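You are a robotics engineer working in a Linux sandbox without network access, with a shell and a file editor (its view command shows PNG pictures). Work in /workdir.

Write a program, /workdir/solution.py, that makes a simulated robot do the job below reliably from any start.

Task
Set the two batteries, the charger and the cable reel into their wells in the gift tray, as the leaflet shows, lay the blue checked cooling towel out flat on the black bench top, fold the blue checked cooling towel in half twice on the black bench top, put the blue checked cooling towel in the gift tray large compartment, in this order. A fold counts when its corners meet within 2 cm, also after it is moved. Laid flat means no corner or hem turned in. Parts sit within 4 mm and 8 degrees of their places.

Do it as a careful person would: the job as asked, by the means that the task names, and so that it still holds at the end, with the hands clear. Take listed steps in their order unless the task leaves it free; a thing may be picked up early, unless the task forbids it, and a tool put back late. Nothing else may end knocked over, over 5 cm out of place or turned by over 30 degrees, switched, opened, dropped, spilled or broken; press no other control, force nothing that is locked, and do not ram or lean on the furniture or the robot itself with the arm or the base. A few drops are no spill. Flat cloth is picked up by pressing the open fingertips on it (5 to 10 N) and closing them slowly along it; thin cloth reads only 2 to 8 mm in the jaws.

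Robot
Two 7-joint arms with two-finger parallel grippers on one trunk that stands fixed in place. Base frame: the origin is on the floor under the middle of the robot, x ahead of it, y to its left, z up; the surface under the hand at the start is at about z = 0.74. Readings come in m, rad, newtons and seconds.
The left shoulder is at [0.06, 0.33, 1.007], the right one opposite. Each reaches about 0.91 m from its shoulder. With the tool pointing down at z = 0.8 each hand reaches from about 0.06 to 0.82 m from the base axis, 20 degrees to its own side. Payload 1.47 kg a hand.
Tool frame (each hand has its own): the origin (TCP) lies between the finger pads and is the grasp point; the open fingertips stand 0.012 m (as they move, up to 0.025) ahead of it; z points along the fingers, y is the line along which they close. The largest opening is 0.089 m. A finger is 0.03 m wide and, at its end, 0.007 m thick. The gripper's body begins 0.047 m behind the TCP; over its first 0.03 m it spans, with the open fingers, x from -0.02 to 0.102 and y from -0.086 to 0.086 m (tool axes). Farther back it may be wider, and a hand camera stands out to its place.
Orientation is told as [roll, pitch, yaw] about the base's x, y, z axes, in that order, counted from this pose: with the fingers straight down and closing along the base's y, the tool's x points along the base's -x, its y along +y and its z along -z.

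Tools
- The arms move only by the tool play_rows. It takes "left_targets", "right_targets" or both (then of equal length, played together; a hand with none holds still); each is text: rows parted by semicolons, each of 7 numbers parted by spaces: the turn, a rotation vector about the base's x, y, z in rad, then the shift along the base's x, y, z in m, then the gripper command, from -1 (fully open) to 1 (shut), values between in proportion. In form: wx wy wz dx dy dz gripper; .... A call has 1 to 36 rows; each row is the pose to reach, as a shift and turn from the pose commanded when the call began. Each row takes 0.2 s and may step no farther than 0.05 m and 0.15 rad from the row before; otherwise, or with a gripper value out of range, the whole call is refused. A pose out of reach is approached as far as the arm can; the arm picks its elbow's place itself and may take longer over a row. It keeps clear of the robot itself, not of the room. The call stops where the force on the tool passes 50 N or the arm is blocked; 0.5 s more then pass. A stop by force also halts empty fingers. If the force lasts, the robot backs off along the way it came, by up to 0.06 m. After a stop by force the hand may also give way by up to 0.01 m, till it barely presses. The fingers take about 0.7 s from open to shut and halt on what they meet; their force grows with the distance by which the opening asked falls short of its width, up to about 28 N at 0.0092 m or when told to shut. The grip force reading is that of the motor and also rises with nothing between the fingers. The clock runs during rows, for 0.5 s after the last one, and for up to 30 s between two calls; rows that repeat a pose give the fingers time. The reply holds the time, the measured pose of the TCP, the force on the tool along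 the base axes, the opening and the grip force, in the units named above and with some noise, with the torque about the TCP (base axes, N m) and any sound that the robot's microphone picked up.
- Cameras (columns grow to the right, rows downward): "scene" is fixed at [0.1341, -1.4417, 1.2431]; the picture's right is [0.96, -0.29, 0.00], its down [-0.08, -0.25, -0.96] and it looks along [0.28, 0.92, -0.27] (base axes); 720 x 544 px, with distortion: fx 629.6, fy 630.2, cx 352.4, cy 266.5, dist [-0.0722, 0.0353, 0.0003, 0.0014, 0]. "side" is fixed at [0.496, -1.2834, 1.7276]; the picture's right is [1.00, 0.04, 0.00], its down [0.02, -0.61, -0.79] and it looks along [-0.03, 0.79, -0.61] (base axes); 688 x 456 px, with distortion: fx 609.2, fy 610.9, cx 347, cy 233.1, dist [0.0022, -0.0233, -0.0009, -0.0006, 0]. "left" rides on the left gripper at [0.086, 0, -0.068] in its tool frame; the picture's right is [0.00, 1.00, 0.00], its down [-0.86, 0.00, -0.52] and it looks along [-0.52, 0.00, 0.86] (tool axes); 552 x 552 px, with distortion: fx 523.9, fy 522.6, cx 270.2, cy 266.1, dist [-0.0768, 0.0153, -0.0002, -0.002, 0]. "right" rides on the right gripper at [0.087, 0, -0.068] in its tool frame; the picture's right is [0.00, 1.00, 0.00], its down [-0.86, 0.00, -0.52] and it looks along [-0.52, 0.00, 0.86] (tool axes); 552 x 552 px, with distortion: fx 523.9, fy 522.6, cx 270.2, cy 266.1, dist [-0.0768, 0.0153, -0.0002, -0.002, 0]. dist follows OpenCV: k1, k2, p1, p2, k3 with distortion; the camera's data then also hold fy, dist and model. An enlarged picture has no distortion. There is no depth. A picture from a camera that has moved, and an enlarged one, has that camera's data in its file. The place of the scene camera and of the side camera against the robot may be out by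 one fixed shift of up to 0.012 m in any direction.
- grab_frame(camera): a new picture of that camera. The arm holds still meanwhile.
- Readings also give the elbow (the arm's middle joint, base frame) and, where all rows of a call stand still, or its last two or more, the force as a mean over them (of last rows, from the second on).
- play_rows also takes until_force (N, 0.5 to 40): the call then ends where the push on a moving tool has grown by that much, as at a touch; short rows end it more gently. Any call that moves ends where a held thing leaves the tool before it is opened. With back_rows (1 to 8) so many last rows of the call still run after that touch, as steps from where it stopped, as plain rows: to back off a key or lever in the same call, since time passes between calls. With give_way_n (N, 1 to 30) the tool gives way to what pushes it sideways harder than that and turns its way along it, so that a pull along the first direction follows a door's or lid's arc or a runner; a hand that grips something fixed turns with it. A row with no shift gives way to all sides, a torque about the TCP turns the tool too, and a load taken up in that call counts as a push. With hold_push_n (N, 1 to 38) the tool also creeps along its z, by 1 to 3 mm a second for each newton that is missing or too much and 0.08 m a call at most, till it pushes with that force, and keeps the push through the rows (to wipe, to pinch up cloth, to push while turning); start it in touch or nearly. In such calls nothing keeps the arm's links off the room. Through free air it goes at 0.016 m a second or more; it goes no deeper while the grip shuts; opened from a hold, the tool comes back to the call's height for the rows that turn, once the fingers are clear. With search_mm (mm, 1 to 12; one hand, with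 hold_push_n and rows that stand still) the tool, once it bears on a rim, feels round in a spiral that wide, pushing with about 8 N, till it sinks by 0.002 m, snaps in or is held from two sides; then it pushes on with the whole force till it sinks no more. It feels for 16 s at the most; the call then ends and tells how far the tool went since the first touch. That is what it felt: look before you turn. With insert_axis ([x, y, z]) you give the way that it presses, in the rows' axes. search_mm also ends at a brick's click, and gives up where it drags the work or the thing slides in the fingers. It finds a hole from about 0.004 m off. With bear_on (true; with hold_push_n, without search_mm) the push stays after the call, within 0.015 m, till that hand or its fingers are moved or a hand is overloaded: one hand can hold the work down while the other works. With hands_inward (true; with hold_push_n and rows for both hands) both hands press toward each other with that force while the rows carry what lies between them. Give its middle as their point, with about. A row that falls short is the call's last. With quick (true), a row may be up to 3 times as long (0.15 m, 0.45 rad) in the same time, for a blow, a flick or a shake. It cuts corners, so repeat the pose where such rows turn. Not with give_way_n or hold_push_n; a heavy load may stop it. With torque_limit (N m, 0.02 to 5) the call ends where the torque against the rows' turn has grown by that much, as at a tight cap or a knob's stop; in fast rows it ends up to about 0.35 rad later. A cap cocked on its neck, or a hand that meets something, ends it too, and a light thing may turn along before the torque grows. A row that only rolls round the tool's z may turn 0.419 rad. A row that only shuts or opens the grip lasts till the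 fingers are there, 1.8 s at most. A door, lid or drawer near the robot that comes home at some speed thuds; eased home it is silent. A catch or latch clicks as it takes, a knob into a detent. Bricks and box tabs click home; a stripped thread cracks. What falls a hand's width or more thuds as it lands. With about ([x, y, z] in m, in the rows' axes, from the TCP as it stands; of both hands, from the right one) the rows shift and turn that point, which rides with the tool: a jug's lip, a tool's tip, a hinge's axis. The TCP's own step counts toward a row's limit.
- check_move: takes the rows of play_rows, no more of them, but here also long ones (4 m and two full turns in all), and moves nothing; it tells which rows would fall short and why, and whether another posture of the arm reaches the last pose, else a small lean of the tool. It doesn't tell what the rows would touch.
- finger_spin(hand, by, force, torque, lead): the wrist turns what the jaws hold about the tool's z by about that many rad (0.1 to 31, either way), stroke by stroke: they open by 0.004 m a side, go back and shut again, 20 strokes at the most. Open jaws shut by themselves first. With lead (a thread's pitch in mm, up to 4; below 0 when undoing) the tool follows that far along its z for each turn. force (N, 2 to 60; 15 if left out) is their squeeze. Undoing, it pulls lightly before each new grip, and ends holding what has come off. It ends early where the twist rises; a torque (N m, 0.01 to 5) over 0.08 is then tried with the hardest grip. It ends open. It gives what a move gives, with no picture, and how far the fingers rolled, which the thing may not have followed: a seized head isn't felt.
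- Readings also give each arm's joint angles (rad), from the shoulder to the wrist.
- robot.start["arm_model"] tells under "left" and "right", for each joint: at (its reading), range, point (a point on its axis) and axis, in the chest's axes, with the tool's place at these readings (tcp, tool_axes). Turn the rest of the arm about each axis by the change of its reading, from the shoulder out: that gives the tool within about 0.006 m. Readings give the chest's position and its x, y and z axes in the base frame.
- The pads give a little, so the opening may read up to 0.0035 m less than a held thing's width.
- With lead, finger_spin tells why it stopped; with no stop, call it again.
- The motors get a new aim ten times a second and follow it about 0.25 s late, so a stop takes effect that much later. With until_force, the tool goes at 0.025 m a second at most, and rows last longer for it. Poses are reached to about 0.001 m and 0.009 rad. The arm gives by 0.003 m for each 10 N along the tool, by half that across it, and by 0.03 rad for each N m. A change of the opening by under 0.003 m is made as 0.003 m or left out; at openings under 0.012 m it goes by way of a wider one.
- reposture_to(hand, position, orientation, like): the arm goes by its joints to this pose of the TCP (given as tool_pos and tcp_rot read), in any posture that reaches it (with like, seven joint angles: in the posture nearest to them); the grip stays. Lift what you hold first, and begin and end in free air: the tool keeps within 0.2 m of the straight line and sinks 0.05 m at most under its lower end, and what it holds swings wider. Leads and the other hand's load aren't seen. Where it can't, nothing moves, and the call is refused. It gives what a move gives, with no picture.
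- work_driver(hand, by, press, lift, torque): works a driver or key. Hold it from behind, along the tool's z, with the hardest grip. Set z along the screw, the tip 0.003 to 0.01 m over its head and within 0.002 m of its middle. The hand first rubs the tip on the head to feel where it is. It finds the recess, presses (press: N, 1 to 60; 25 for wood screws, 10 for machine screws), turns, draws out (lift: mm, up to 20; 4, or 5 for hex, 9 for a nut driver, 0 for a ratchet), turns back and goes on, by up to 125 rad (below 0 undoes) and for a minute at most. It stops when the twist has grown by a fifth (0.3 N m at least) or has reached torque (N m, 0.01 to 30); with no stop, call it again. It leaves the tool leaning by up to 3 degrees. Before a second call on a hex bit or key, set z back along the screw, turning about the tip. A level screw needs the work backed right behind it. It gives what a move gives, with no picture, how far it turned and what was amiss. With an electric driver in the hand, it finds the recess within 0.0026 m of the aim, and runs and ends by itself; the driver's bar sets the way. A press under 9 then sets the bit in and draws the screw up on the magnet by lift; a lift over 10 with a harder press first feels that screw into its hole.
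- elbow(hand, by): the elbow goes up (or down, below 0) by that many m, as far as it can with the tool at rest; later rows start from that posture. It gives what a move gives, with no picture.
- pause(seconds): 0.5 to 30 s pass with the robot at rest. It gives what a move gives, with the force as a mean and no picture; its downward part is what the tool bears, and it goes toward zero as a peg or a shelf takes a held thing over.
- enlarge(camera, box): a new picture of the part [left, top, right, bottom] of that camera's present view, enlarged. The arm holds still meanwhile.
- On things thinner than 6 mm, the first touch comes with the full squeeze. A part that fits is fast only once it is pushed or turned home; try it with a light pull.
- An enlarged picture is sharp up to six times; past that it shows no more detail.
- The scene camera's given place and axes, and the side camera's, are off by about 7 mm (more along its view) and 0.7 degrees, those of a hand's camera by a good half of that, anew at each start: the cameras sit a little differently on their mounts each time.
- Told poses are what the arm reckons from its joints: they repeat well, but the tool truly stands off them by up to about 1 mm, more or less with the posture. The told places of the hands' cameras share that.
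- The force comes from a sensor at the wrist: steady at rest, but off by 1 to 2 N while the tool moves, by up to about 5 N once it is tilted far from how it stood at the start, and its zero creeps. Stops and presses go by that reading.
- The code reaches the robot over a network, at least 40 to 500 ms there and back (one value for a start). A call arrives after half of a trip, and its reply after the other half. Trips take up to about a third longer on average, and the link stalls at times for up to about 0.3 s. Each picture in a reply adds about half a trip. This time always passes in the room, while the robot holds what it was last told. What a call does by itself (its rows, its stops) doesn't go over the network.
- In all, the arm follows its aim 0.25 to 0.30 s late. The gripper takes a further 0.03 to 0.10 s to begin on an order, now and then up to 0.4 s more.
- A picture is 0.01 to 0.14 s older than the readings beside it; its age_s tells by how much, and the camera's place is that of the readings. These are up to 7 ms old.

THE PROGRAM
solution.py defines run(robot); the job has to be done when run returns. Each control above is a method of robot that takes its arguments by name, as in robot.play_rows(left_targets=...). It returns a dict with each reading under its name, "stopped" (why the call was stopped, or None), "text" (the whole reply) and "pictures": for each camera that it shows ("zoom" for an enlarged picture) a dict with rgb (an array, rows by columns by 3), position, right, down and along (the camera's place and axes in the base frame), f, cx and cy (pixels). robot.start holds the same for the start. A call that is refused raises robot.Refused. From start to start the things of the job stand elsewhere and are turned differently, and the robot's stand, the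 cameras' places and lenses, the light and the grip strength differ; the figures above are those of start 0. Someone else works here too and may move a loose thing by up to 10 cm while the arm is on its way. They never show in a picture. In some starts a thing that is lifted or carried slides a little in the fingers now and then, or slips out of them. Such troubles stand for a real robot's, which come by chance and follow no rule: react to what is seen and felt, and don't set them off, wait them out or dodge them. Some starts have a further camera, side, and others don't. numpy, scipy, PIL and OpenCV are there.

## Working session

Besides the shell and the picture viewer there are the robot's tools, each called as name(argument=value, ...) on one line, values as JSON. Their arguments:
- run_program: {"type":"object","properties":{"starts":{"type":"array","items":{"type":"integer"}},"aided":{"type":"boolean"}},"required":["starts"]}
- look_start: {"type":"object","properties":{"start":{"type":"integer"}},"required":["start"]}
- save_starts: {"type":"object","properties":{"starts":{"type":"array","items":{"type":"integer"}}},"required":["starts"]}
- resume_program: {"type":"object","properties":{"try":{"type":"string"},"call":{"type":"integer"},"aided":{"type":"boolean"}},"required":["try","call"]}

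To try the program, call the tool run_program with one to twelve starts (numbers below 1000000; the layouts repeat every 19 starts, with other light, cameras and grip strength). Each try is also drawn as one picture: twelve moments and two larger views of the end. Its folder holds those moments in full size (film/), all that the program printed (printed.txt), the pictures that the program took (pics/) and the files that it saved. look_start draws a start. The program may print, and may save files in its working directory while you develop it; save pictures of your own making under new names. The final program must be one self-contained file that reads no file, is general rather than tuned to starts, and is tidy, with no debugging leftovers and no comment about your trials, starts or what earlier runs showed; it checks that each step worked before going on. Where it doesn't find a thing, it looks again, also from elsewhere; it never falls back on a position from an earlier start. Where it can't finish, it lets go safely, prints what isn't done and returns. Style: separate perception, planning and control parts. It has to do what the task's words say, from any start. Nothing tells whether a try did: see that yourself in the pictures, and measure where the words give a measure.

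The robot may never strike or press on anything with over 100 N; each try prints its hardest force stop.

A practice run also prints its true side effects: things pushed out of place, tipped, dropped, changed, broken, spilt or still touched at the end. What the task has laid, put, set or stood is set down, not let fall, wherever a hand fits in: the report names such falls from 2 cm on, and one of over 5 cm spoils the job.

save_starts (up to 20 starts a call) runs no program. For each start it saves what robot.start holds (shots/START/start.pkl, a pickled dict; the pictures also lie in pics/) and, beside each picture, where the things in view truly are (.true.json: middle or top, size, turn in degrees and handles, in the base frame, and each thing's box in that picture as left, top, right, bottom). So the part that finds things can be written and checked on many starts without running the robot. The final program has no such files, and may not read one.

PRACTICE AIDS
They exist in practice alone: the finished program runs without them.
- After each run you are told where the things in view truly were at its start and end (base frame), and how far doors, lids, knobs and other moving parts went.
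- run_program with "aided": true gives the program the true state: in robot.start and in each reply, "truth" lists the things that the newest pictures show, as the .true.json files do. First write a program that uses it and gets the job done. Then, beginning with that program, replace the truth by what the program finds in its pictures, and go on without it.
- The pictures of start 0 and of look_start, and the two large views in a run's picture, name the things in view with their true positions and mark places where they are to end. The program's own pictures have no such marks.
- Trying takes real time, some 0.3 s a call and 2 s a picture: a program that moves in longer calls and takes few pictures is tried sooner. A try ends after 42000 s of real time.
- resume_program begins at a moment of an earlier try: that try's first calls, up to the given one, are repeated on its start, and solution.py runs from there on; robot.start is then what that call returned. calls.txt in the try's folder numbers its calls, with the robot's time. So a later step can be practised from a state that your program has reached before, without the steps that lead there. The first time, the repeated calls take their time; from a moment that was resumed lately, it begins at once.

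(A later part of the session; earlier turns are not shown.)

```bash
cd /workdir/dev; cat e_cloth.py
```

```text
# ---------------------------------------------------------------- the job: handling cloth

class Slipped(Exception):
    """The towel is not where the hands expect it."""


class ClothHandler:
    """Sees, pinches, carries and releases the towel."""

    def __init__(self, bench):
        self.bench, self.arms, self.eyes = bench, bench.arms, bench.eyes
        self.area = WorkArea(bench.find_edge(), bench.tray)
        self.last_seen = self.area.centre + [0.1, 0.15]
        self.facing = {}

    def sheet(self, view, z=CLOTH_Z):
        return Sheet(view, functools.partial(self.area.shows_bench, view), z)

    def view_from_above(self, hand, xy, distance):
        target = at_height(xy, BENCH_Z)
        yaws = SIDE[hand] * math.pi * np.array([0.5, 1.5, 1.0])
        poses = [viewpoint(hand, target, distance, yaw, self.bench.tray, tilt=0.45) for yaw in yaws]
        pose = next(filter(None, poses), None)
        if pose:
            self.arms.approach({hand: pose})
        return self.eyes.look(hand)

    def survey(self, distance=0.52):
        """The whole towel as seen from above; it is searched for where it is not in its last place."""
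        shifts = itertools.product((0.0, 0.25), (0.0, 0.3, -0.3))
        for xy in [self.last_seen] + [self.area.centre + shift for shift in shifts]:
            for _ in range(3):
                sheet = self.sheet(self.view_from_above(self.free_hand_for(xy), xy, distance))
                if sheet.area < 0.003:
                    break
                aim, xy = xy, (sheet.outline.min(axis=0) + sheet.outline.max(axis=0)) / 2
                if np.linalg.norm(xy - aim) < 0.05:
                    break
            if sheet.area > 0.003:
                self.last_seen = xy
                return sheet
        raise Unfinished("the towel was not found")

    def free_hand_for(self, xy):
        """The hand that is nearer to a place, after the other has made room."""
        hand, other = HANDS if xy[1] > -0.09 else HANDS[::-1]
        self.bench.park(other)
        return hand

    def hover_over(self, grip, spots, yaws):
        """Brings open hands over spots on the towel's edge and returns these as seen from there."""
        self.arms.approach({hand: grip.start(hand, spot, yaws[hand]).shifted(0.075 * UP).but(opening=FULL_OPENING)
                            for hand, spot in spots.items()})
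        seen = {}
        for hand, spot in spots.items():
            sheet = self.sheet(self.eyes.look(hand))
            if not len(sheet.outline) or np.linalg.norm(sheet.outline - spot.p, axis=1).min() > 0.022:
                raise Slipped
            seen[hand] = next((new for new in sheet.corners if new.score > 0.4 and new.gap_to(spot) < 0.015
                               and new.inward @ spot.inward > 0.9), spot)
            note("hover", hand, _D.n - 1, spot.p, (seen[hand].p - spot.p) * 1000, seen[hand].blunt * 1000, seen[hand].score)
        return seen

    def press_on(self, grip, spots, yaws):
        """Sets the open fingertips down and tips each hand until both its fingers bear.

        Returns the grips as they then are, by hand."""
        arms, grips = self.arms, dict.fromkeys(spots, grip)
        starts = {hand: grip.start(hand, spot, yaws[hand]) for hand, spot in spots.items()}
        arms.move({hand: pose.shifted(0.02 * UP) for hand, pose in starts.items()}, step=0.02, settle=2)
        unloaded = {hand: arms.load(hand) for hand in spots}
        arms.move(starts, step=0.01)
        for _ in range(7):
            arms.move({hand: grips[hand].pose(hand, spot, yaws[hand], grip.opening, tips_of(arms.pose[hand])[2])
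                       for hand, spot in spots.items()}, settle=3, hold_push_n=grip.push)
            levers = {hand: bearing_point(arms.load(hand) - unloaded[hand], arms.pose[hand]) @ spot.inward
                      for hand, spot in spots.items()}
            note("  touch", *[(grips[h].thick * 1000, tips_of(arms.pose[h])[2] * 1000, (arms.load(h) - unloaded[h])[2], levers[h] * 1000) for h in spots])
            uneven = [hand for hand in spots if not -0.05 < levers[hand] < 0.012]
            if not uneven:
                break
            grips.update({hand: grips[hand].levelled(levers[hand]) for hand in uneven})
        return grips

    def take(self, grip, spots, yaws):
        return self.pinch(grip, self.hover_over(grip, spots, yaws), yaws)

    def pinch(self, grip, spots, yaws):
        """Pinches the towel at some spots and lifts them a little. Returns the hands' poses at the pinch."""
        arms = self.arms
        grips = self.press_on(grip, spots, yaws)
        arms.move({hand: grips[hand].closing(hand, spot, yaws[hand], tips_of(arms.pose[hand])[2])
                   for hand, spot in spots.items()}, hold_push_n=grip.push)
        arms.move({hand: arms.pose[hand].shifted(0.002 * UP) for hand in spots})
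        arms.move({hand: arms.pose[hand].but(opening=0.0) for hand in spots})
        note("pinched", *[arms.opening(hand) * 1000 for hand in spots])
        pinched = {hand: arms.pose[hand] for hand in spots}
        self.carry({hand: tip_pose(hand, tips_of(pose) + at_height(spots[hand].inward * 0.003, 0.0), 0.02, pose.yaw)
                    for hand, pose in pinched.items()})
        self.facing.update({hand: yaws[hand] - angle_of(spot.inward) for hand, spot in spots.items()})
        return pinched

    def yaw_for(self, hand, inner):
        """The yaw that has a hand's inner finger on the given side."""
        return wrap(inner + self.facing[hand], middle_yaw(hand, self.area.centre))

    def holds(self, hand):
        return self.arms.pose[hand].opening == 0 and self.arms.opening(hand) > 0.0004

    def carry(self, paths, step=0.03, **options):
        """Moves hands that hold the towel, and sees that they still do."""
        stopped = self.arms.move(paths, step=step, **options)
        if stopped or not all(map(self.holds, paths)):
            note("slipped", *[self.arms.opening(hand) * 1000 for hand in paths])
            raise Slipped

    def release(self, *hands, opening=0.05):
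        arms = self.arms
        arms.move({hand: arms.pose[hand].but(opening=opening) for hand in hands}, jaw=0.012)
        arms.move({hand: arms.pose[hand].at_z(max(arms.pose[hand].p[2], 0.85)) for hand in hands})

    def put_down(self):
        """Lays whatever the hands still hold down in the work area and lets it go."""
        arms, area = self.arms, self.area
        holding = list(filter(self.holds, HANDS))
        for hand in set(HANDS) - set(holding[:1]):
            self.release(hand)
            self.bench.park(hand)
        for hand in holding[:1]:
            now = arms.pose[hand]
            line = laying_line(area.centre - [0.06, 0.0], area.centre + [0.14, 0.0], 0.2)
            stations = [(now.p[:2], HANGING), (line[0][0], HANGING), *line]
            arms.move({hand: [tip_pose(hand, xy, max(height, 0.03), now.yaw) for xy, height in stations]}, step=0.03)
            self.release(hand)
            self.last_seen = area.centre

    def let_go(self):
        """Lowers what the hands still hold to just above the bench or the tray, and releases it there."""
        for hand in (hand for hand in HANDS if self.arms.pose[hand].opening == 0):
            pose = self.arms.pose[hand]
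            if self.holds(hand):
                self.arms.move({hand: pose.at_z(min(pose.p[2], 0.81 if self.area.tray.covers(pose.p, 0.05) else 0.785))})
            self.release(hand)

    def shake_out(self):
        """Hangs the towel from a pleat in its top layer, which undoes its folds, and lays it in the work area."""
        for _ in range(4):
            view = self.view_from_above(self.free_hand_for(self.last_seen), self.last_seen, 0.45)
            cloth = blue_cloth(view, self.area.tray)
            hand, spot = pleat_spot(cloth, self.area.tray) if len(cloth) > 500 else (None, None)
            if hand is None:
                return
            yaw = jaw_yaw(hand, spot)
            self.bench.park(HANDS[hand == "left"])
            self.arms.approach({hand: PLEAT_GRIP.start(hand, spot, yaw).shifted(0.08 * UP)})
            try:
                self.pinch(PLEAT_GRIP, {hand: spot}, {hand: yaw})
                return self.put_down()
            except Slipped:
                self.let_go()

    def stroke(self, corners, layers=1):
        """Brushes outward over corners with closed fingers, just clear of the cloth, to turn their tips back out."""
        start, end = ({hand: tip_pose(hand, corner.p + corner.inward * depth, 0.0015 + 0.002 * layers,
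                                      jaw_yaw(hand, corner))
                       for hand, corner in corners.items()} for depth in (0.045, -0.02))
        self.arms.approach({hand: pose.shifted(0.03 * UP) for hand, pose in start.items()})
        self.arms.move(as_paths([start, end]), step=0.01)
        self.arms.move({hand: pose.at_z(0.84) for hand, pose in end.items()})


# ---------------------------------------------------------------- the job: laying the towel out flat

class Spreader:
    """Gets two corners of a long edge into the hands and lays the towel out from them."""

    def __init__(self, cloth):
        self.cloth, self.arms, self.area = cloth, cloth.arms, cloth.area

    def lay_flat(self):
        """Returns the towel's shape once it lies flat in the work area."""
        stroked = False
        for _ in range(16):
            sheet = self.cloth.survey()
            shape = sheet.shape
            if shape and shape.is_like(FLAT):
                doubtful = [corner for corner in shape.corners if corner.blunt > (0.0105 if stroked else 0.006)]
                if not doubtful and np.linalg.norm(shape.points.mean(axis=0) - self.area.centre) < 0.05:
                    return shape
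                if doubtful and not stroked:
                    for corner in doubtful:
                        self.cloth.stroke({"left" if corner.p[1] > shape.points[:, 1].mean() else "right": corner})
                    stroked = True
                    continue
            stroked = False
            try:
                corners = near_corners(sheet, self.area)
                if corners:
                    self.turn_over(corners)
                else:
                    self.untangle(sheet)
            except Slipped:
                self.cloth.put_down()
        raise Unfinished("the towel does not lie flat")

    def draw_taut(self, xy, inner):
        """Lifts the towel clear in both hands and draws them apart. Returns their distance and their yaws."""
        arms, cloth, height = self.arms, self.cloth, TOWEL_SHORT + 0.05
        apart = (arms.pose["left"].p - arms.pose["right"].p)[:2]
        span = min(np.linalg.norm(apart) - 0.02, 0.42)
        yaws = {hand: cloth.yaw_for(hand, inner[hand]) for hand in HANDS}
        closer = at_height(unit(apart) * 0.012, 0.0)
        cloth.carry({hand: within_reach(hand, arms.pose[hand].at_z(0.92).shifted(-SIDE[hand] * closer)) for hand in HANDS})
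        cloth.carry(side_by_side(xy, height, span - 0.025, yaws), settle=2)
        slack = arms.force("right")[1] - arms.force("left")[1]
        while span < HANGING:
            cloth.carry(side_by_side(xy, height, span, yaws), settle=2)
            note("  span", span, arms.force("right")[1] - arms.force("left")[1] - slack)
            if arms.force("right")[1] - arms.force("left")[1] - slack > 1.0:
                break
            span += 0.008
        return span - 0.008, yaws

    def lay_out(self, left_inner):
        """Lays the towel down from the corners in both hands. False, with both held, if they are no neighbours."""
        area, cloth = self.area, self.cloth
        span, yaws = self.draw_taut((area.near + 0.07, area.middle), {"left": left_inner, "right": -math.pi / 4})
        if span > 0.39:
            return False
        line = laying_line(np.array([area.near - 0.045, area.middle]), np.array([area.far - 0.02, area.middle]), 0.275)
        cloth.carry(as_paths([side_by_side(xy, height, span, yaws) for xy, height in line]))
        cloth.release(*HANDS)
        cloth.last_seen = area.centre
        return True

    def turn_over(self, corners):
        """Takes the near corners and lays the towel out anew, face down, with these at the far side."""
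        self.cloth.take(CORNER_GRIP, corners, {hand: leading_yaw(hand, corner) for hand, corner in corners.items()})
        if not self.lay_out(math.pi / 4):
            raise Slipped

    def lay_triangle(self):
        """Lays the towel down folded along the diagonal that the hands hold, which shows its other two corners.

        False if what they hold is too short to be the diagonal."""
        area, y = self.area, max(self.area.right + 0.29, 0.05)
        span, yaws = self.draw_taut((area.near + 0.07, y), {"left": -math.pi / 2, "right": math.pi / 2})
        line = laying_line(np.array([area.near, y]), np.array([area.near + 0.27, y]), 0.23)
        self.cloth.carry(as_paths([side_by_side(xy, max(height, 0.012), span, yaws) for xy, height in line]))
        self.cloth.last_seen = np.array([area.near + 0.17, y])
        return span > 0.34

    def untangle(self, sheet):
        """Hangs the towel from one corner, which shows another. With no corner to be seen, any tip will do."""
        cloth, area = self.cloth, self.area
        corner = next((c for c in sheet.corners if c.score > 1.0 and can_pinch("left", c, area.tray)), None)
        middle = sheet.outline.mean(axis=0)
        tips = sorted(sheet.outline[::10], key=lambda p: -np.linalg.norm(p - middle))
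        first = corner or next((tip for tip in map(sheet.tip_at, tips) if can_pinch("left", tip, area.tray)), None)
        if first is None or not sheet.sure.all() and area.tray.covers(sheet.outline, 0.02).any():
            return cloth.shake_out()
        cloth.bench.park("right")
        note("first", bool(corner))
        cloth.take(CORNER_GRIP, {"left": first}, {"left": leading_yaw("left", first)})
        self.trail()
        if corner:
            self.take_second_corner()
        else:
            cloth.release("left")

    def trail(self):
        """Hangs the towel from the left hand and lays it down lengthwise, its far end toward the right hand."""
        now, area, yaw = self.arms.pose["left"], self.area, self.cloth.yaw_for("left", -math.pi / 2)
        start = np.array([area.near + 0.17, max(area.right + 0.08, -0.12)])
        line = laying_line(start, start + [0.0, HANGING], HANGING - 0.04)
        self.cloth.carry({"left": [tip_pose("left", now.p[:2], 0.2, now.yaw), tip_pose("left", (start[0], now.p[1]), 0.45, yaw)]
                          + [tip_pose("left", xy, max(height, 0.02), yaw) for xy, height in line]})
        self.cloth.last_seen = start + [0.0, HANGING / 2]

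    def take_second_corner(self):
        """With one corner in the left hand, the right takes corners until the two hold a long edge."""
        cloth, arms = self.cloth, self.arms
        for _ in range(3):
            held = arms.pose["left"].p[:2]
            sheet = cloth.sheet(cloth.view_from_above("right", (self.area.near + 0.14, held[1] - 0.31), 0.46))
            if not len(sheet.outline):
                raise Slipped
            note("second", _D.n - 1, [(c.score, np.linalg.norm(c.p - held)) for c in sheet.corners if c.score > 0.3], *(towel_truth() or []))
            neighbour = next((c for c in sheet.corners if c.score > 0.6 and 0.325 < np.linalg.norm(c.p - held) < 0.39
                              and c.inward @ heading(angle_of(held - c.p) - math.pi / 4) > 0.9
                              and can_pinch("right", c, self.area.tray)), None)
            if neighbour:
                cloth.take(CORNER_GRIP, {"right": neighbour}, {"right": leading_yaw("right", neighbour)})
                if self.lay_out(math.pi / 4 if lies_on_top(sheet, neighbour) else -0.75 * math.pi):
                    return
            else:
                tip = sheet.tip_farthest_from(held)
                cloth.take(CORNER_GRIP, {"right": tip}, {"right": jaw_yaw("right", tip)})
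            diagonal = self.lay_triangle()
            cloth.release("right")
            if not diagonal:
                break
        cloth.release("left")


# ---------------------------------------------------------------- the job: folding and packing the towel

class Folder:
    """Folds the flat towel twice and puts it in the tray."""

    def __init__(self, cloth):
        self.cloth, self.arms, self.area = cloth, cloth.arms, cloth.area

    def fold_twice(self, shape):
        """Returns the shape of the folded towel, or None if a fold has gone wrong."""
        for fold, before, after in ((self.fold_lengthwise, FLAT, HALF), (self.fold_across, HALF, QUARTER)):
            for _ in range(4):
                note("==", fold.__name__)
                try:
                    fold(shape)
                except Slipped:
                    self.cloth.let_go()
                shape = self.cloth.survey(0.45 if after is HALF else 0.4).shape
                if not shape or not shape.is_like(before):
                    break
            if not shape or not shape.is_like(after, 0.016):
                return None
        return shape

    def fold_lengthwise(self, shape):
        """Takes the far corners onto the near ones."""
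        near_right, far_right, far_left, near_left = shape.corners
        spots, targets = {"left": far_left, "right": far_right}, {"left": near_left, "right": near_right}
        turns = {hand: -SIDE[hand] * math.pi / 2 for hand in HANDS}
        starts = self.cloth.take(CORNER_GRIP, spots, {hand: jaw_yaw(hand, spots[hand], turns[hand]) for hand in HANDS})
        short = 0.004 * shape.middle_of("near").inward
        self.cloth.carry({hand: fold_arc(hand, starts[hand], target.p + 0.03 * target.inward + short, turns[hand],
                                         np.zeros(2), 0.1, 0.012) for hand, target in targets.items()}, step=0.02)
        self.cloth.release(*HANDS, opening=0.04)
        peek(self.cloth, "released")
        self.cloth.stroke(targets, layers=2)
        self.cloth.last_seen = (shape.points.mean(axis=0) + shape.middle_of("near").p) / 2

    def fold_across(self, shape):
        """Takes the left end, both layers of it, onto the right end."""
        spot, target = shape.middle_of("left"), shape.middle_of("right")
        start = self.cloth.take(TWO_LAYER_GRIP, {"left": spot}, {"left": jaw_yaw("left", spot)})["left"]
        turn = wrap(angle_of(-target.inward) - angle_of(spot.inward))
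        self.cloth.carry({"left": fold_arc("left", start, target.p + 0.04 * target.inward, turn,
                                           -0.3 * target.inward, 0.09, 0.02)}, step=0.025)
        self.cloth.release("left", opening=0.04)
        self.cloth.last_seen = (shape.points.mean(axis=0) + target.p) / 2

    def put_in_tray(self, shape):
        """Tows the towel by its closed corner, where all layers hang together. True if it then lies folded in the tray."""
        cloth, bench, hand = self.cloth, self.cloth.bench, "right"
        bench.park("left")
        bench.locate_tray()
        tray = self.area.tray = bench.tray
        corner, bearing = shape.corners[2], angle_of(shape.points[2] - shape.points[0])
        for _ in range(5):
            note("== tow", corner.p, bearing)
            yaws = {hand: jaw_yaw(hand, corner, 1.5 * (tray.yaw + PACKED_BEARING - bearing))}
            try:
                if tray.covers(corner.p, 0.05):
                    self.arms.approach({hand: FOUR_LAYER_GRIP.start(hand, corner, yaws[hand]).shifted(0.075 * UP)})
                    start = cloth.pinch(FOUR_LAYER_GRIP, {hand: corner}, yaws)[hand]
                else:
                    start = cloth.take(FOUR_LAYER_GRIP, {hand: corner}, yaws)[hand]
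                cloth.carry({hand: towing_path(hand, start, bearing, tray)}, step=0.025)
                cloth.release(hand, opening=0.04)
            except Slipped:
                cloth.let_go()
            grip = tips_of(self.arms.pose[hand])[:2]
            bearing += self.arms.pose[hand].yaw - yaws[hand]
            cloth.last_seen = grip - 0.1 * heading(bearing)
            seen = blue_cloth(cloth.view_from_above(hand, cloth.last_seen, 0.38), tray)
            note("packed", _D.n - 1, len(seen) and (bounding_box(seen), tray.local(seen).min(0), tray.local(seen).max(0)), *(towel_truth() or []))
            if not is_folded_twice(seen):
                break
            if in_compartment(seen, tray):
                return True
            corner, bearing = leading_corner(seen, grip)
            if not can_pinch(hand, corner, tray, FOUR_LAYER_GRIP):
                break
        return False


# ---------------------------------------------------------------- the whole job

def pack_towel(bench):
    cloth = ClothHandler(bench)
    folder = Folder(cloth)
    for _ in range(4):
        folded = folder.fold_twice(Spreader(cloth).lay_flat())
        if folded and folder.put_in_tray(folded):
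            return
        if folded or cloth.survey().area < 0.7 * TOWEL_LONG * TOWEL_SHORT:
            cloth.shake_out()
    raise Unfinished("the towel does not lie folded in the tray")


def run(robot):
    bench = Bench(robot)
    try:
        bench.get_to_know()
        PartSetter(bench).set_all()
        pack_towel(bench)
    except (Unfinished, robot.Refused) as trouble:
        print("Not done:", trouble)
    for hand in HANDS:
        bench.park(hand)
```

```bash
cd /workdir/dev; cat b_cloth.py c_cloth.py
```

```text
# ---------------------------------------------------------------- perception: the towel

TOWEL_LONG, TOWEL_SHORT = 0.395, 0.295
FLAT, HALF, QUARTER = (TOWEL_SHORT, TOWEL_LONG), (0.148, TOWEL_LONG), (0.149, 0.2)  # depth and width on the bench
CHECK = 0.03
CLOTH_Z = BENCH_Z + 0.001


def find_bench_edge(view):
    """How far ahead the bench begins, as told by the brown strip along its edge. None if that is not seen."""
    ahead = np.arange(0.12, 0.6, 0.002)
    x, y = np.meshgrid(ahead, view.on_level(view.middle, BENCH_Z)[0, 1] + np.linspace(-0.1, 0.1, 51), indexing="ij")
    points = np.dstack([x, y, np.full(x.shape, BENCH_Z)])
    red, _, blue = np.moveaxis(view.sample(points), -1, 0)
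    brown = ndimage.uniform_filter1d(np.median((red - blue) / (red + blue + 10), axis=1), 3)
    ridge = (brown - np.maximum(np.roll(brown, 6), np.roll(brown, -6))) * (view.shows(points, 15).mean(axis=1) > 0.7)
    return ahead[ridge.argmax()] if ridge.max() > 0.05 else None


@dataclass(eq=False)
class Corner:
    """A corner of the towel's outline. `blunt` is how much of its tip is missing (m)."""
    p: np.ndarray
    inward: np.ndarray
    blunt: float = 0.0
    score: float = 0.0

    def gap_to(self, other):
        return np.linalg.norm(self.p - other.p)


@dataclass
class Shape:
    """The four-sided figure that an outline follows, counter-clockwise from its near right corner.

    `ragged` is how far the outline strays from its sides, away from the corners."""
    corners: list
    ragged: float

    @property
    def points(self):
        return np.array([corner.p for corner in self.corners])

    @property
    def sides(self):
        return np.linalg.norm(np.roll(self.points, -1, axis=0) - self.points, axis=1)

    def middle_of(self, side):
        """The middle of a side, facing inward."""
        index = ("right", "far", "left", "near").index(side)
        a, b = self.points[index], self.points[(index + 1) % 4]
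        return Corner((a + b) / 2, left_of(unit(b - a)))

    def is_like(self, size, slack=0.012):
        """Whether it is a neat rectangle of this depth and width."""
        return np.abs(self.sides - size * 2).max() < slack and self.ragged < 0.8 * slack


def fit_line(points):
    """A point on the best line through some points, its direction from first to last, and the scatter."""
    middle = points.mean(axis=0)
    _, spread, axes = np.linalg.svd(points - middle, full_matrices=False)
    return middle, axes[0] * np.sign(axes[0] @ (points[-1] - points[0])), spread[1] / math.sqrt(len(points))


def crossing(a, along_a, b, along_b):
    return a + along_a * ((b - a) @ left_of(along_b)) / (along_a @ left_of(along_b))


class Sheet:
    """The towel as one picture shows it, mapped onto a level plane. `allowed` tells where it may lie."""
    SPACING = 0.002

    def __init__(self, view, allowed, z=CLOTH_Z):
        self.view, self.z = view, z
        middle = view.on_level(view.middle, z)[0]
        self.cell = max(np.linalg.norm(at_height(middle, z) - view.centre) / 480, 0.0005)
        self.origin = middle - 340 * self.cell
        grid = self.origin + self.cell * np.stack(np.meshgrid(np.arange(680), np.arange(680)), axis=-1)
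        grid = np.dstack([grid, np.full(grid.shape[:2], z)])
        self.rgb = cv2.GaussianBlur(view.sample(grid), (0, 0), 0.8)
        self.known = view.shows(grid) & allowed(grid)
        self.blueness = (self.rgb[..., 2] - self.rgb[..., 0]) / (self.rgb[..., 2] + self.rgb[..., 0] + 20)
        self.mask = self._segment()
        self.area = self.mask.sum() * self.cell ** 2
        self.outline, self.sure = self._trace()

    def _segment(self):
        blue = self.known & (self.blueness > 0.17) & (self.rgb[..., 2] > 50)
        if blue.sum() < 100:
            return np.zeros_like(blue)
        light = self.rgb[..., 2]
        size = round(0.07 / self.cell) | 1
        near = cv2.dilate(blue.astype(np.uint8), np.ones((size, size))) > 0
        ground = np.median(light[self.known & ~near]) if (self.known & ~near).any() else 40.0
        level = ground + 0.4 * (np.median(light[blue]) - ground)
        mask = self.known & near & ((light > level) | (self.blueness > 0.12) & (light > (level + ground) / 2))
        labels, count = ndimage.label(cv2.morphologyEx(mask.astype(np.uint8), cv2.MORPH_OPEN, np.ones((3, 3))))
        if not count:
            return np.zeros_like(blue)
        return ndimage.binary_fill_holes(labels == 1 + np.argmax(ndimage.sum(blue, labels, range(1, count + 1))))

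    def _trace(self):
        """The outline, counter-clockwise at even spacing, and where it is not just the end of the view."""
        contours, _ = cv2.findContours(self.mask.astype(np.uint8), cv2.RETR_EXTERNAL, cv2.CHAIN_APPROX_NONE)
        if self.area < 4e-4:
            return np.zeros((0, 2)), np.zeros(0, bool)
        cells = max(contours, key=len).reshape(-1, 2)[::-1]
        points = self.origin + self.cell * ndimage.gaussian_filter1d(cells.astype(float), 1.0, axis=0, mode="wrap")
        run = np.concatenate([[0], np.cumsum(np.linalg.norm(np.diff(points, axis=0), axis=1))])
        at = np.arange(0, run[-1], self.SPACING)
        outline = np.column_stack([np.interp(at, run, points[:, k]) for k in (0, 1)])
        return outline, self.value(cv2.erode(self.known.astype(np.uint8), np.ones((7, 7))), outline) > 0

    def value(self, image, points):
        cells = np.clip(np.round((np.asarray(points) - self.origin) / self.cell).astype(int), 0, len(image) - 1)
        return image[cells[..., 1], cells[..., 0]]

    def check_waves(self, p, first, second, size=CHECK):
        """The check's waves along two directions in a square patch: size near 1 where it lies flat and square."""
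        steps = np.arange(0.002, 0.002 + size, 0.001) + 0.0005
        patch = self.value(self.blueness, p + steps[:, None, None] * first + steps[:, None] * second)
        patch = (patch - patch.mean()) / (patch.std() + 1e-3)
        wave = np.exp(-2j * math.pi * steps / CHECK)
        return 2.3 * np.array([(patch.mean(axis=1) * wave).mean(), (patch.mean(axis=0) * wave).mean()]) * math.sqrt(2)

    def corner_at(self, index, skip, span):
        """The corner formed by the outline's stretches before and after a point, if they are square."""
        lines = []
        for way in (1, -1):
            at = (index + way * np.arange(round(skip / self.SPACING), round(span / self.SPACING) + 1)) % len(self.outline)
            if not self.sure[at].all():
                return None
            lines.append(fit_line(self.outline[at]))
        (a, first, rough_a), (b, second, rough_b) = lines
        skew = wrap(angle_of(second) - angle_of(first) - math.pi / 2)
        if abs(skew) > 0.4 or max(rough_a, rough_b) > 0.0015:
            return None
        p, inward = crossing(a, first, b, second), unit(first + second)
        score = np.abs(self.check_waves(p, first, second)).min() - 1.2 * abs(skew) - 250 * max(rough_a, rough_b)
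        return Corner(p, inward, self.bluntness(p, inward), score)

    def bluntness(self, p, inward):
        offsets = self.outline - p
        return max(0.0, np.min(offsets[np.linalg.norm(offsets, axis=1) < 0.06] @ inward, initial=0.06))

    def corners(self):
        """The outline's square corners at which the check runs with both edges, best first."""
        count, found = len(self.outline), []
        if count < 60:
            return []
        before, after = self.outline - np.roll(self.outline, 15, axis=0), np.roll(self.outline, -15, axis=0) - self.outline
        turn = np.arctan2(before[:, 0] * after[:, 1] - before[:, 1] * after[:, 0], np.sum(before * after, axis=1))
        for index in np.flatnonzero(turn > 0.7)[::2]:
            for skip, span, handicap in ((0.005, 0.03, 0.1), (0.006, 0.05, 0.0), (0.02, 0.06, 0.1)):
                corner = self.corner_at(index, skip, span)
                if corner and corner.blunt < 0.03:
                    found.append(replace(corner, score=corner.score - handicap))
        found.sort(key=lambda corner: -corner.score)
        best = []
        for corner in found:
            if corner.score > -0.2 and all(np.linalg.norm(corner.p - other.p) > 0.025 for other in best):
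                best.append(corner)
        return best

    def tip_at(self, p):
        """The outline's point `p` as a corner that faces the cloth around it."""
        cloth = self.origin + self.cell * np.argwhere(self.mask)[::7, ::-1]
        return Corner(p, unit((cloth[np.linalg.norm(cloth - p, axis=1) < 0.05] - p).sum(axis=0)))

    def tip_farthest_from(self, p):
        tip = self.tip_at(self.outline[np.argmax(np.linalg.norm(self.outline - p, axis=1))])
        return next((corner for corner in self.corners if corner.score > 0.6 and corner.gap_to(tip) < 0.02), tip)

    def shape(self):
        """The four-sided figure that fits the outline, or None where that is nothing like a rectangle."""
        if len(self.outline) < 60:
            return None
        box = cv2.minAreaRect(np.float32(self.outline * 1000))
        if self.area < 0.75e-6 * box[1][0] * box[1][1]:
            return None
        points = cv2.boxPoints(box).astype(float) / 1000
        points = points[np.argsort([angle_of(p - points.mean(axis=0)) for p in points])]
        for band in (0.04, 0.012, 0.006):
            lines, ragged = [], 0.0
            for a, b in zip(points, np.roll(points, -1, axis=0)):
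                along, off = ((self.outline - a) @ np.column_stack([unit(b - a), left_of(unit(b - a))])).T
                beside = (along > 0.022) & (along < np.linalg.norm(b - a) - 0.022) & (off < 0.06)
                near = np.flatnonzero(beside & (np.abs(off) < band))
                if len(near) < 12:
                    return None
                lines.append(fit_line(self.outline[near[np.argsort(along[near])]])[:2])
                ragged = max(ragged, np.abs(off[beside]).max())
            points = np.array([crossing(*lines[k - 1], *lines[k]) for k in range(4)])
        inwards = [unit(lines[k][1] - lines[k - 1][1]) for k in range(4)]
        return Shape([Corner(p, inward, self.bluntness(p, inward)) for p, inward in zip(points, inwards)], ragged)


def blue_cloth(view, tray):
    """Points on the towel's blue checks. Unlike a Sheet, this also holds on the light ground of the tray."""
    cells = np.stack(np.meshgrid(np.arange(-150, 151), np.arange(-150, 151)), axis=-1)
    points = view.on_level(view.middle, BENCH_Z)[0] + 0.002 * cells
    points = np.dstack([points, np.full(points.shape[:2], TRAY_FLOOR + 0.005)])
    red, _, blue = np.moveaxis(view.sample(points, cv2.GaussianBlur(view.rgb, (0, 0), 1.2)), -1, 0)
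    among_wells = tray.covers(points, 0.01) & (tray.local(points)[..., 1] < DIVIDER_Y - 0.004)
    mask = (blue - red > 0.1 * (blue + red + 40)) & view.shows(points) & ~among_wells & ~tray.in_leaflet_zone(points)
    mask = cv2.morphologyEx(mask.astype(np.uint8), cv2.MORPH_OPEN, disc(3))
    labels, count = ndimage.label(cv2.morphologyEx(mask, cv2.MORPH_CLOSE, disc(13)))
    return max((points[labels == label][:, :2] for label in range(1, count + 1)), key=len, default=np.zeros((0, 2)))


def is_folded_twice(cloth):
    if len(cloth) < 1000:
        return False
    _, _, length, width = bounding_box(cloth)
    return -0.025 < length - QUARTER[1] < 0.022 and -0.025 < width - QUARTER[0] < 0.022


def in_compartment(cloth, tray):
    return np.all(np.abs(tray.local(cloth) - [0.0, COMPARTMENT_Y]) < COMPARTMENT_HALF + 0.003)


def leading_corner(cloth, near):
    """The corner of a folded towel that is nearest to a place, and the bearing of the diagonal toward it."""
    middle, lie, length, width = bounding_box(cloth)
    along, across = (way * np.sign(way @ (near - middle)) for way in (heading(lie), left_of(heading(lie))))
    diagonal = along * length + across * width
    return Corner(middle + diagonal / 2, -unit(along + across)), angle_of(diagonal)


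# ---------------------------------------------------------------- planning: the towel

HANGING = math.hypot(TOWEL_LONG, TOWEL_SHORT)
PACKED_BEARING = -math.atan2(*QUARTER)  # of the folded towel's diagonal toward its closed corner, in the tray


@dataclass
class WorkArea:
    """The free part of the bench, left of the tray, where the towel is laid out with its long edges across."""
    edge: float
    tray: Tray

    @property
    def right(self):
        return self.tray.centre[1] + TRAY_HALF[1]

    @property
    def near(self):
        return max(self.edge + 0.03, 0.26)

    @property
    def far(self):
        return self.near + TOWEL_SHORT

    @property
    def middle(self):
        """As far from the tray and the leaflet as the right arm's reach to the towel's corners and middle allows."""
        x, y = SHOULDER["right"]
        in_reach = min(y + aside + math.sqrt(max(0.68 ** 2 - (ahead - x) ** 2, 0.0))
                       for ahead, aside in ((self.far, TOWEL_LONG / 2), (self.near + TOWEL_SHORT / 2, 0.0)))
        return max(np.clip(in_reach, self.right + 0.24, self.right + 0.35), 0.03)

    @property
    def centre(self):
        return np.array([self.far - TOWEL_SHORT / 2, self.middle])

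    def shows_bench(self, view, points):
        """Which points on the bench are hidden by neither the tray nor the leaflet."""
        free = points[..., 0] > self.edge + 0.002
        for height in (0.0, 0.03, 0.1, 0.2):
            above = points + (view.centre - points) * height / (view.centre[2] - BENCH_Z)
            free &= ~self.tray.covers(above, 0.004) if height < 0.05 else True
            free &= ~self.tray.in_leaflet_zone(above)
        return free


def tip_pose(hand, xy, height, yaw, lean=(0.0, 0.0), opening=0.0):
    """The pose that has the fingertips at this height over a spot on the bench."""
    tips, lead = at_height(xy, BENCH_Z + height), fingertip_lead(opening)
    pose = within_reach(hand, Pose(tips + lead * UP, yaw, lean, opening))
    return pose.but(p=tips - lead * pose.axes[:, 2])


def tips_of(pose):
    """Where the fingertips are, with their height counted from the bench."""
    return pose.p + fingertip_lead(pose.opening) * pose.axes[:, 2] - BENCH_Z * UP


def jaw_yaw(hand, spot, turn=0.0):
    """The yaw that sets the jaws across the cloth's edge and leaves the wrist most play for a turn."""
    return wrap(angle_of(spot.inward) + math.pi / 2, middle_yaw(hand, spot.p) - turn / 2, math.pi)


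def leading_yaw(hand, spot):
    """The yaw that has the inner finger on the side from which the wrist can make every turn of a lay."""
    middle = middle_yaw(hand, spot.p)
    return np.clip(wrap(angle_of(spot.inward) - math.pi / 2, middle), middle - 2.8, middle + 2.8)


@dataclass
class Grip:
    """A way to pinch cloth: the inner finger holds it down while the outer one sweeps its edge up into a loop.

    `depth` is how far inside the edge the inner finger stands, `thick` how thick the cloth lies there."""
    opening: float
    depth: float
    push: float
    thick: float

    def pose(self, hand, spot, yaw, opening, height):
        lean = -spot.inward * self.thick / (max(opening, 0.018) + 0.007)
        return tip_pose(hand, spot.p + spot.inward * (self.depth - opening / 2), height, yaw, lean, opening)

    def start(self, hand, spot, yaw):
        return self.pose(hand, spot, yaw, self.opening, 0.005 + self.thick)

    def levelled(self, lever):
        """The grip tipped toward the finger that bears less, given how far inward of their middle the load acts."""
        return replace(self, thick=self.thick + (0.0006 + 0.1 * self.thick) * np.clip((lever - 0.007) / 0.02, -1, 1))

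    def closing(self, hand, spot, yaw, height):
        return [self.pose(hand, spot, yaw, opening, height + 0.0005 * (opening - self.opening) / self.opening)
                for opening in np.linspace(self.opening, 0.01 + self.thick, 7)[1:]]


CORNER_GRIP = Grip(0.05, 0.032, 7, 0.0008)
TWO_LAYER_GRIP = Grip(0.052, 0.036, 9, 0.002)
FOUR_LAYER_GRIP = Grip(0.056, 0.038, 9, 0.004)
PLEAT_GRIP = Grip(0.045, 0.0225, 7, 0.0)  # both fingers on the cloth: it takes the top layer only


def bearing_point(load, pose):
    """Where, counted from between the fingertips, a load on them (force, torque about the TCP) acts."""
    moment = load[3:] - np.cross(fingertip_lead(pose.opening) * pose.axes[:, 2], load[:3])
    return left_of(moment[:2]) / max(load[2], 2.0)


def can_pinch(hand, spot, tray, grip=CORNER_GRIP):
    """Whether the hand reaches the spot upright, and its fingers find level ground there."""
    pose = grip.start(hand, spot, jaw_yaw(hand, spot))
    fingers = pose.p[:2] + np.array([[x, y] for x in np.linspace(-0.018, 0.018, 19) for y in np.linspace(-0.045, 0.045, 46)]
                                    ) @ np.array([left_of(spot.inward), spot.inward])
    return np.linalg.norm(pose.lean) < 0.13 and tray.ground_under(fingers).max() <= TRAY_FLOOR


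def pleat_spot(cloth, tray):
    """A hand and a place well inside the towel's outline where it can pinch."""
    outline = np.float32(cv2.convexHull(np.float32(cloth)))
    for p in sorted(cloth[::23], key=lambda p: -cv2.pointPolygonTest(outline, tuple(p), True)):
        for hand in sorted(HANDS, key=lambda hand: np.linalg.norm(p - SHOULDER[hand])):
            spot = Corner(p, heading(tray.yaw))
            if can_pinch(hand, spot, tray, PLEAT_GRIP):
                return hand, spot
    return None, None


def side_by_side(xy, height, span, yaws):
    return {hand: tip_pose(hand, (xy[0], xy[1] + SIDE[hand] * span / 2), height, yaws[hand]) for hand in HANDS}


def as_paths(stations):
    return {hand: [poses[hand] for poses in stations] for hand in stations[0]}


def laying_line(start, end, length):
    """Places and heights along which a hanging cloth is laid down, dragging its lower end a little."""
    way = unit(end - start)
    return [(start, length + 0.03), (end - way * length, length - 0.01), (end - way * 0.03, 0.04), (end, 0.006)]


def fold_arc(hand, start, goal, turn, lean, rise, end_height):
    """The poses that take a held edge over to its goal, too low to lift the crease."""
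    stations = ((0.06, 0.3 * rise, 0.0), (0.25, 0.8 * rise, 0.3), (0.5, rise, 0.6), (0.75, 0.8 * rise, 0.9),
                (0.92, 0.35 * rise, 1.0), (1.0, end_height, 1.0))
    origin = tips_of(start)[:2]
    return [tip_pose(hand, origin + (goal - origin) * share, height, start.yaw + turn * min(1.0, share / 0.9), lean * tip)
            for share, height, tip in stations]


def towing_path(hand, start, bearing, tray):
    """The poses that tow the folded towel by its closed corner into the large compartment.

    It follows like a trailer: its axle is steered along a curve that comes in over the tray's near left corner."""
    drawbar, final = 0.14, tray.yaw + PACKED_BEARING
    first = tips_of(start)[:2] - drawbar * heading(bearing)
    last = tray.points([0.067, -0.003, 0.0])[:2] - drawbar * heading(final)
    way = np.linalg.norm(last - first)
    knots = [first, first + 0.5 * way * heading(bearing), last - 0.85 * way * heading(final), last]
    curve, shares = BPoly(np.array(knots)[:, None], [0, 1]), np.linspace(0, 1, 600)
    bearings = np.unwrap([angle_of(tangent) for tangent in curve(shares, 1)])
    places = curve(shares) + drawbar * np.array([heading(angle) for angle in bearings])
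    run = np.concatenate([[0.0], np.cumsum(np.linalg.norm(np.diff(places, axis=0), axis=1))])
    poses = []
    for k in np.searchsorted(run, np.linspace(0, run[-1], 2 + round(run[-1] / 0.018))[1:] - 1e-9):
        left = run[-1] - run[k]
        off_tray = np.max(np.abs(tray.local(places[k])) - TRAY_HALF)
        height = min(np.interp(off_tray, [0.04, 0.12], [0.065, 0.04]), 0.03 + 0.35 * left, 0.025 + 0.7 * run[k])
        lean = 0.25 * min(1.0, run[k] / 0.07, 0.3 + left / 0.12) * heading(bearings[k])
        poses.append(tip_pose(hand, places[k], height, start.yaw + bearings[k] - bearings[0], lean))
    return poses


def near_corners(sheet, area):
    """The two corners at the ends of the near long edge, by hand, if they are to be seen."""
    corners = [corner for corner in sheet.corners if corner.score > 0.6]
    if sheet.shape and sheet.area > 0.8 * TOWEL_LONG * TOWEL_SHORT:
        corners += [corner for corner in sheet.shape.corners if corner.blunt < 0.02]
    for left, right in itertools.permutations(corners, 2):
        across = angle_of(left.p - right.p)
        if (abs(left.gap_to(right) - TOWEL_LONG + 0.02) < 0.04 and math.sin(across) > 0.3
                and left.inward @ heading(across - 2.36) > 0.9 and right.inward @ heading(across - 0.79) > 0.9
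                and can_pinch("left", left, area.tray) and can_pinch("right", right, area.tray)):
            return {"left": left, "right": right}
    return None


def lies_on_top(sheet, corner):
    """Whether, of a towel folded along a diagonal, the half with its near right corner is the upper one."""
    along = heading(angle_of(corner.inward) + math.pi / 4)
    other = heading(angle_of(along) - 0.29)
    overlap = corner.p + 0.15 * along - 0.08 * left_of(along)
    strengths = [np.abs(sheet.check_waves(overlap - 0.045 * (way - left_of(way)), way, -left_of(way), 0.09)).sum()
                 for way in (along, other)]
    note("on top", strengths)
    return strengths[0] > strengths[1]
```

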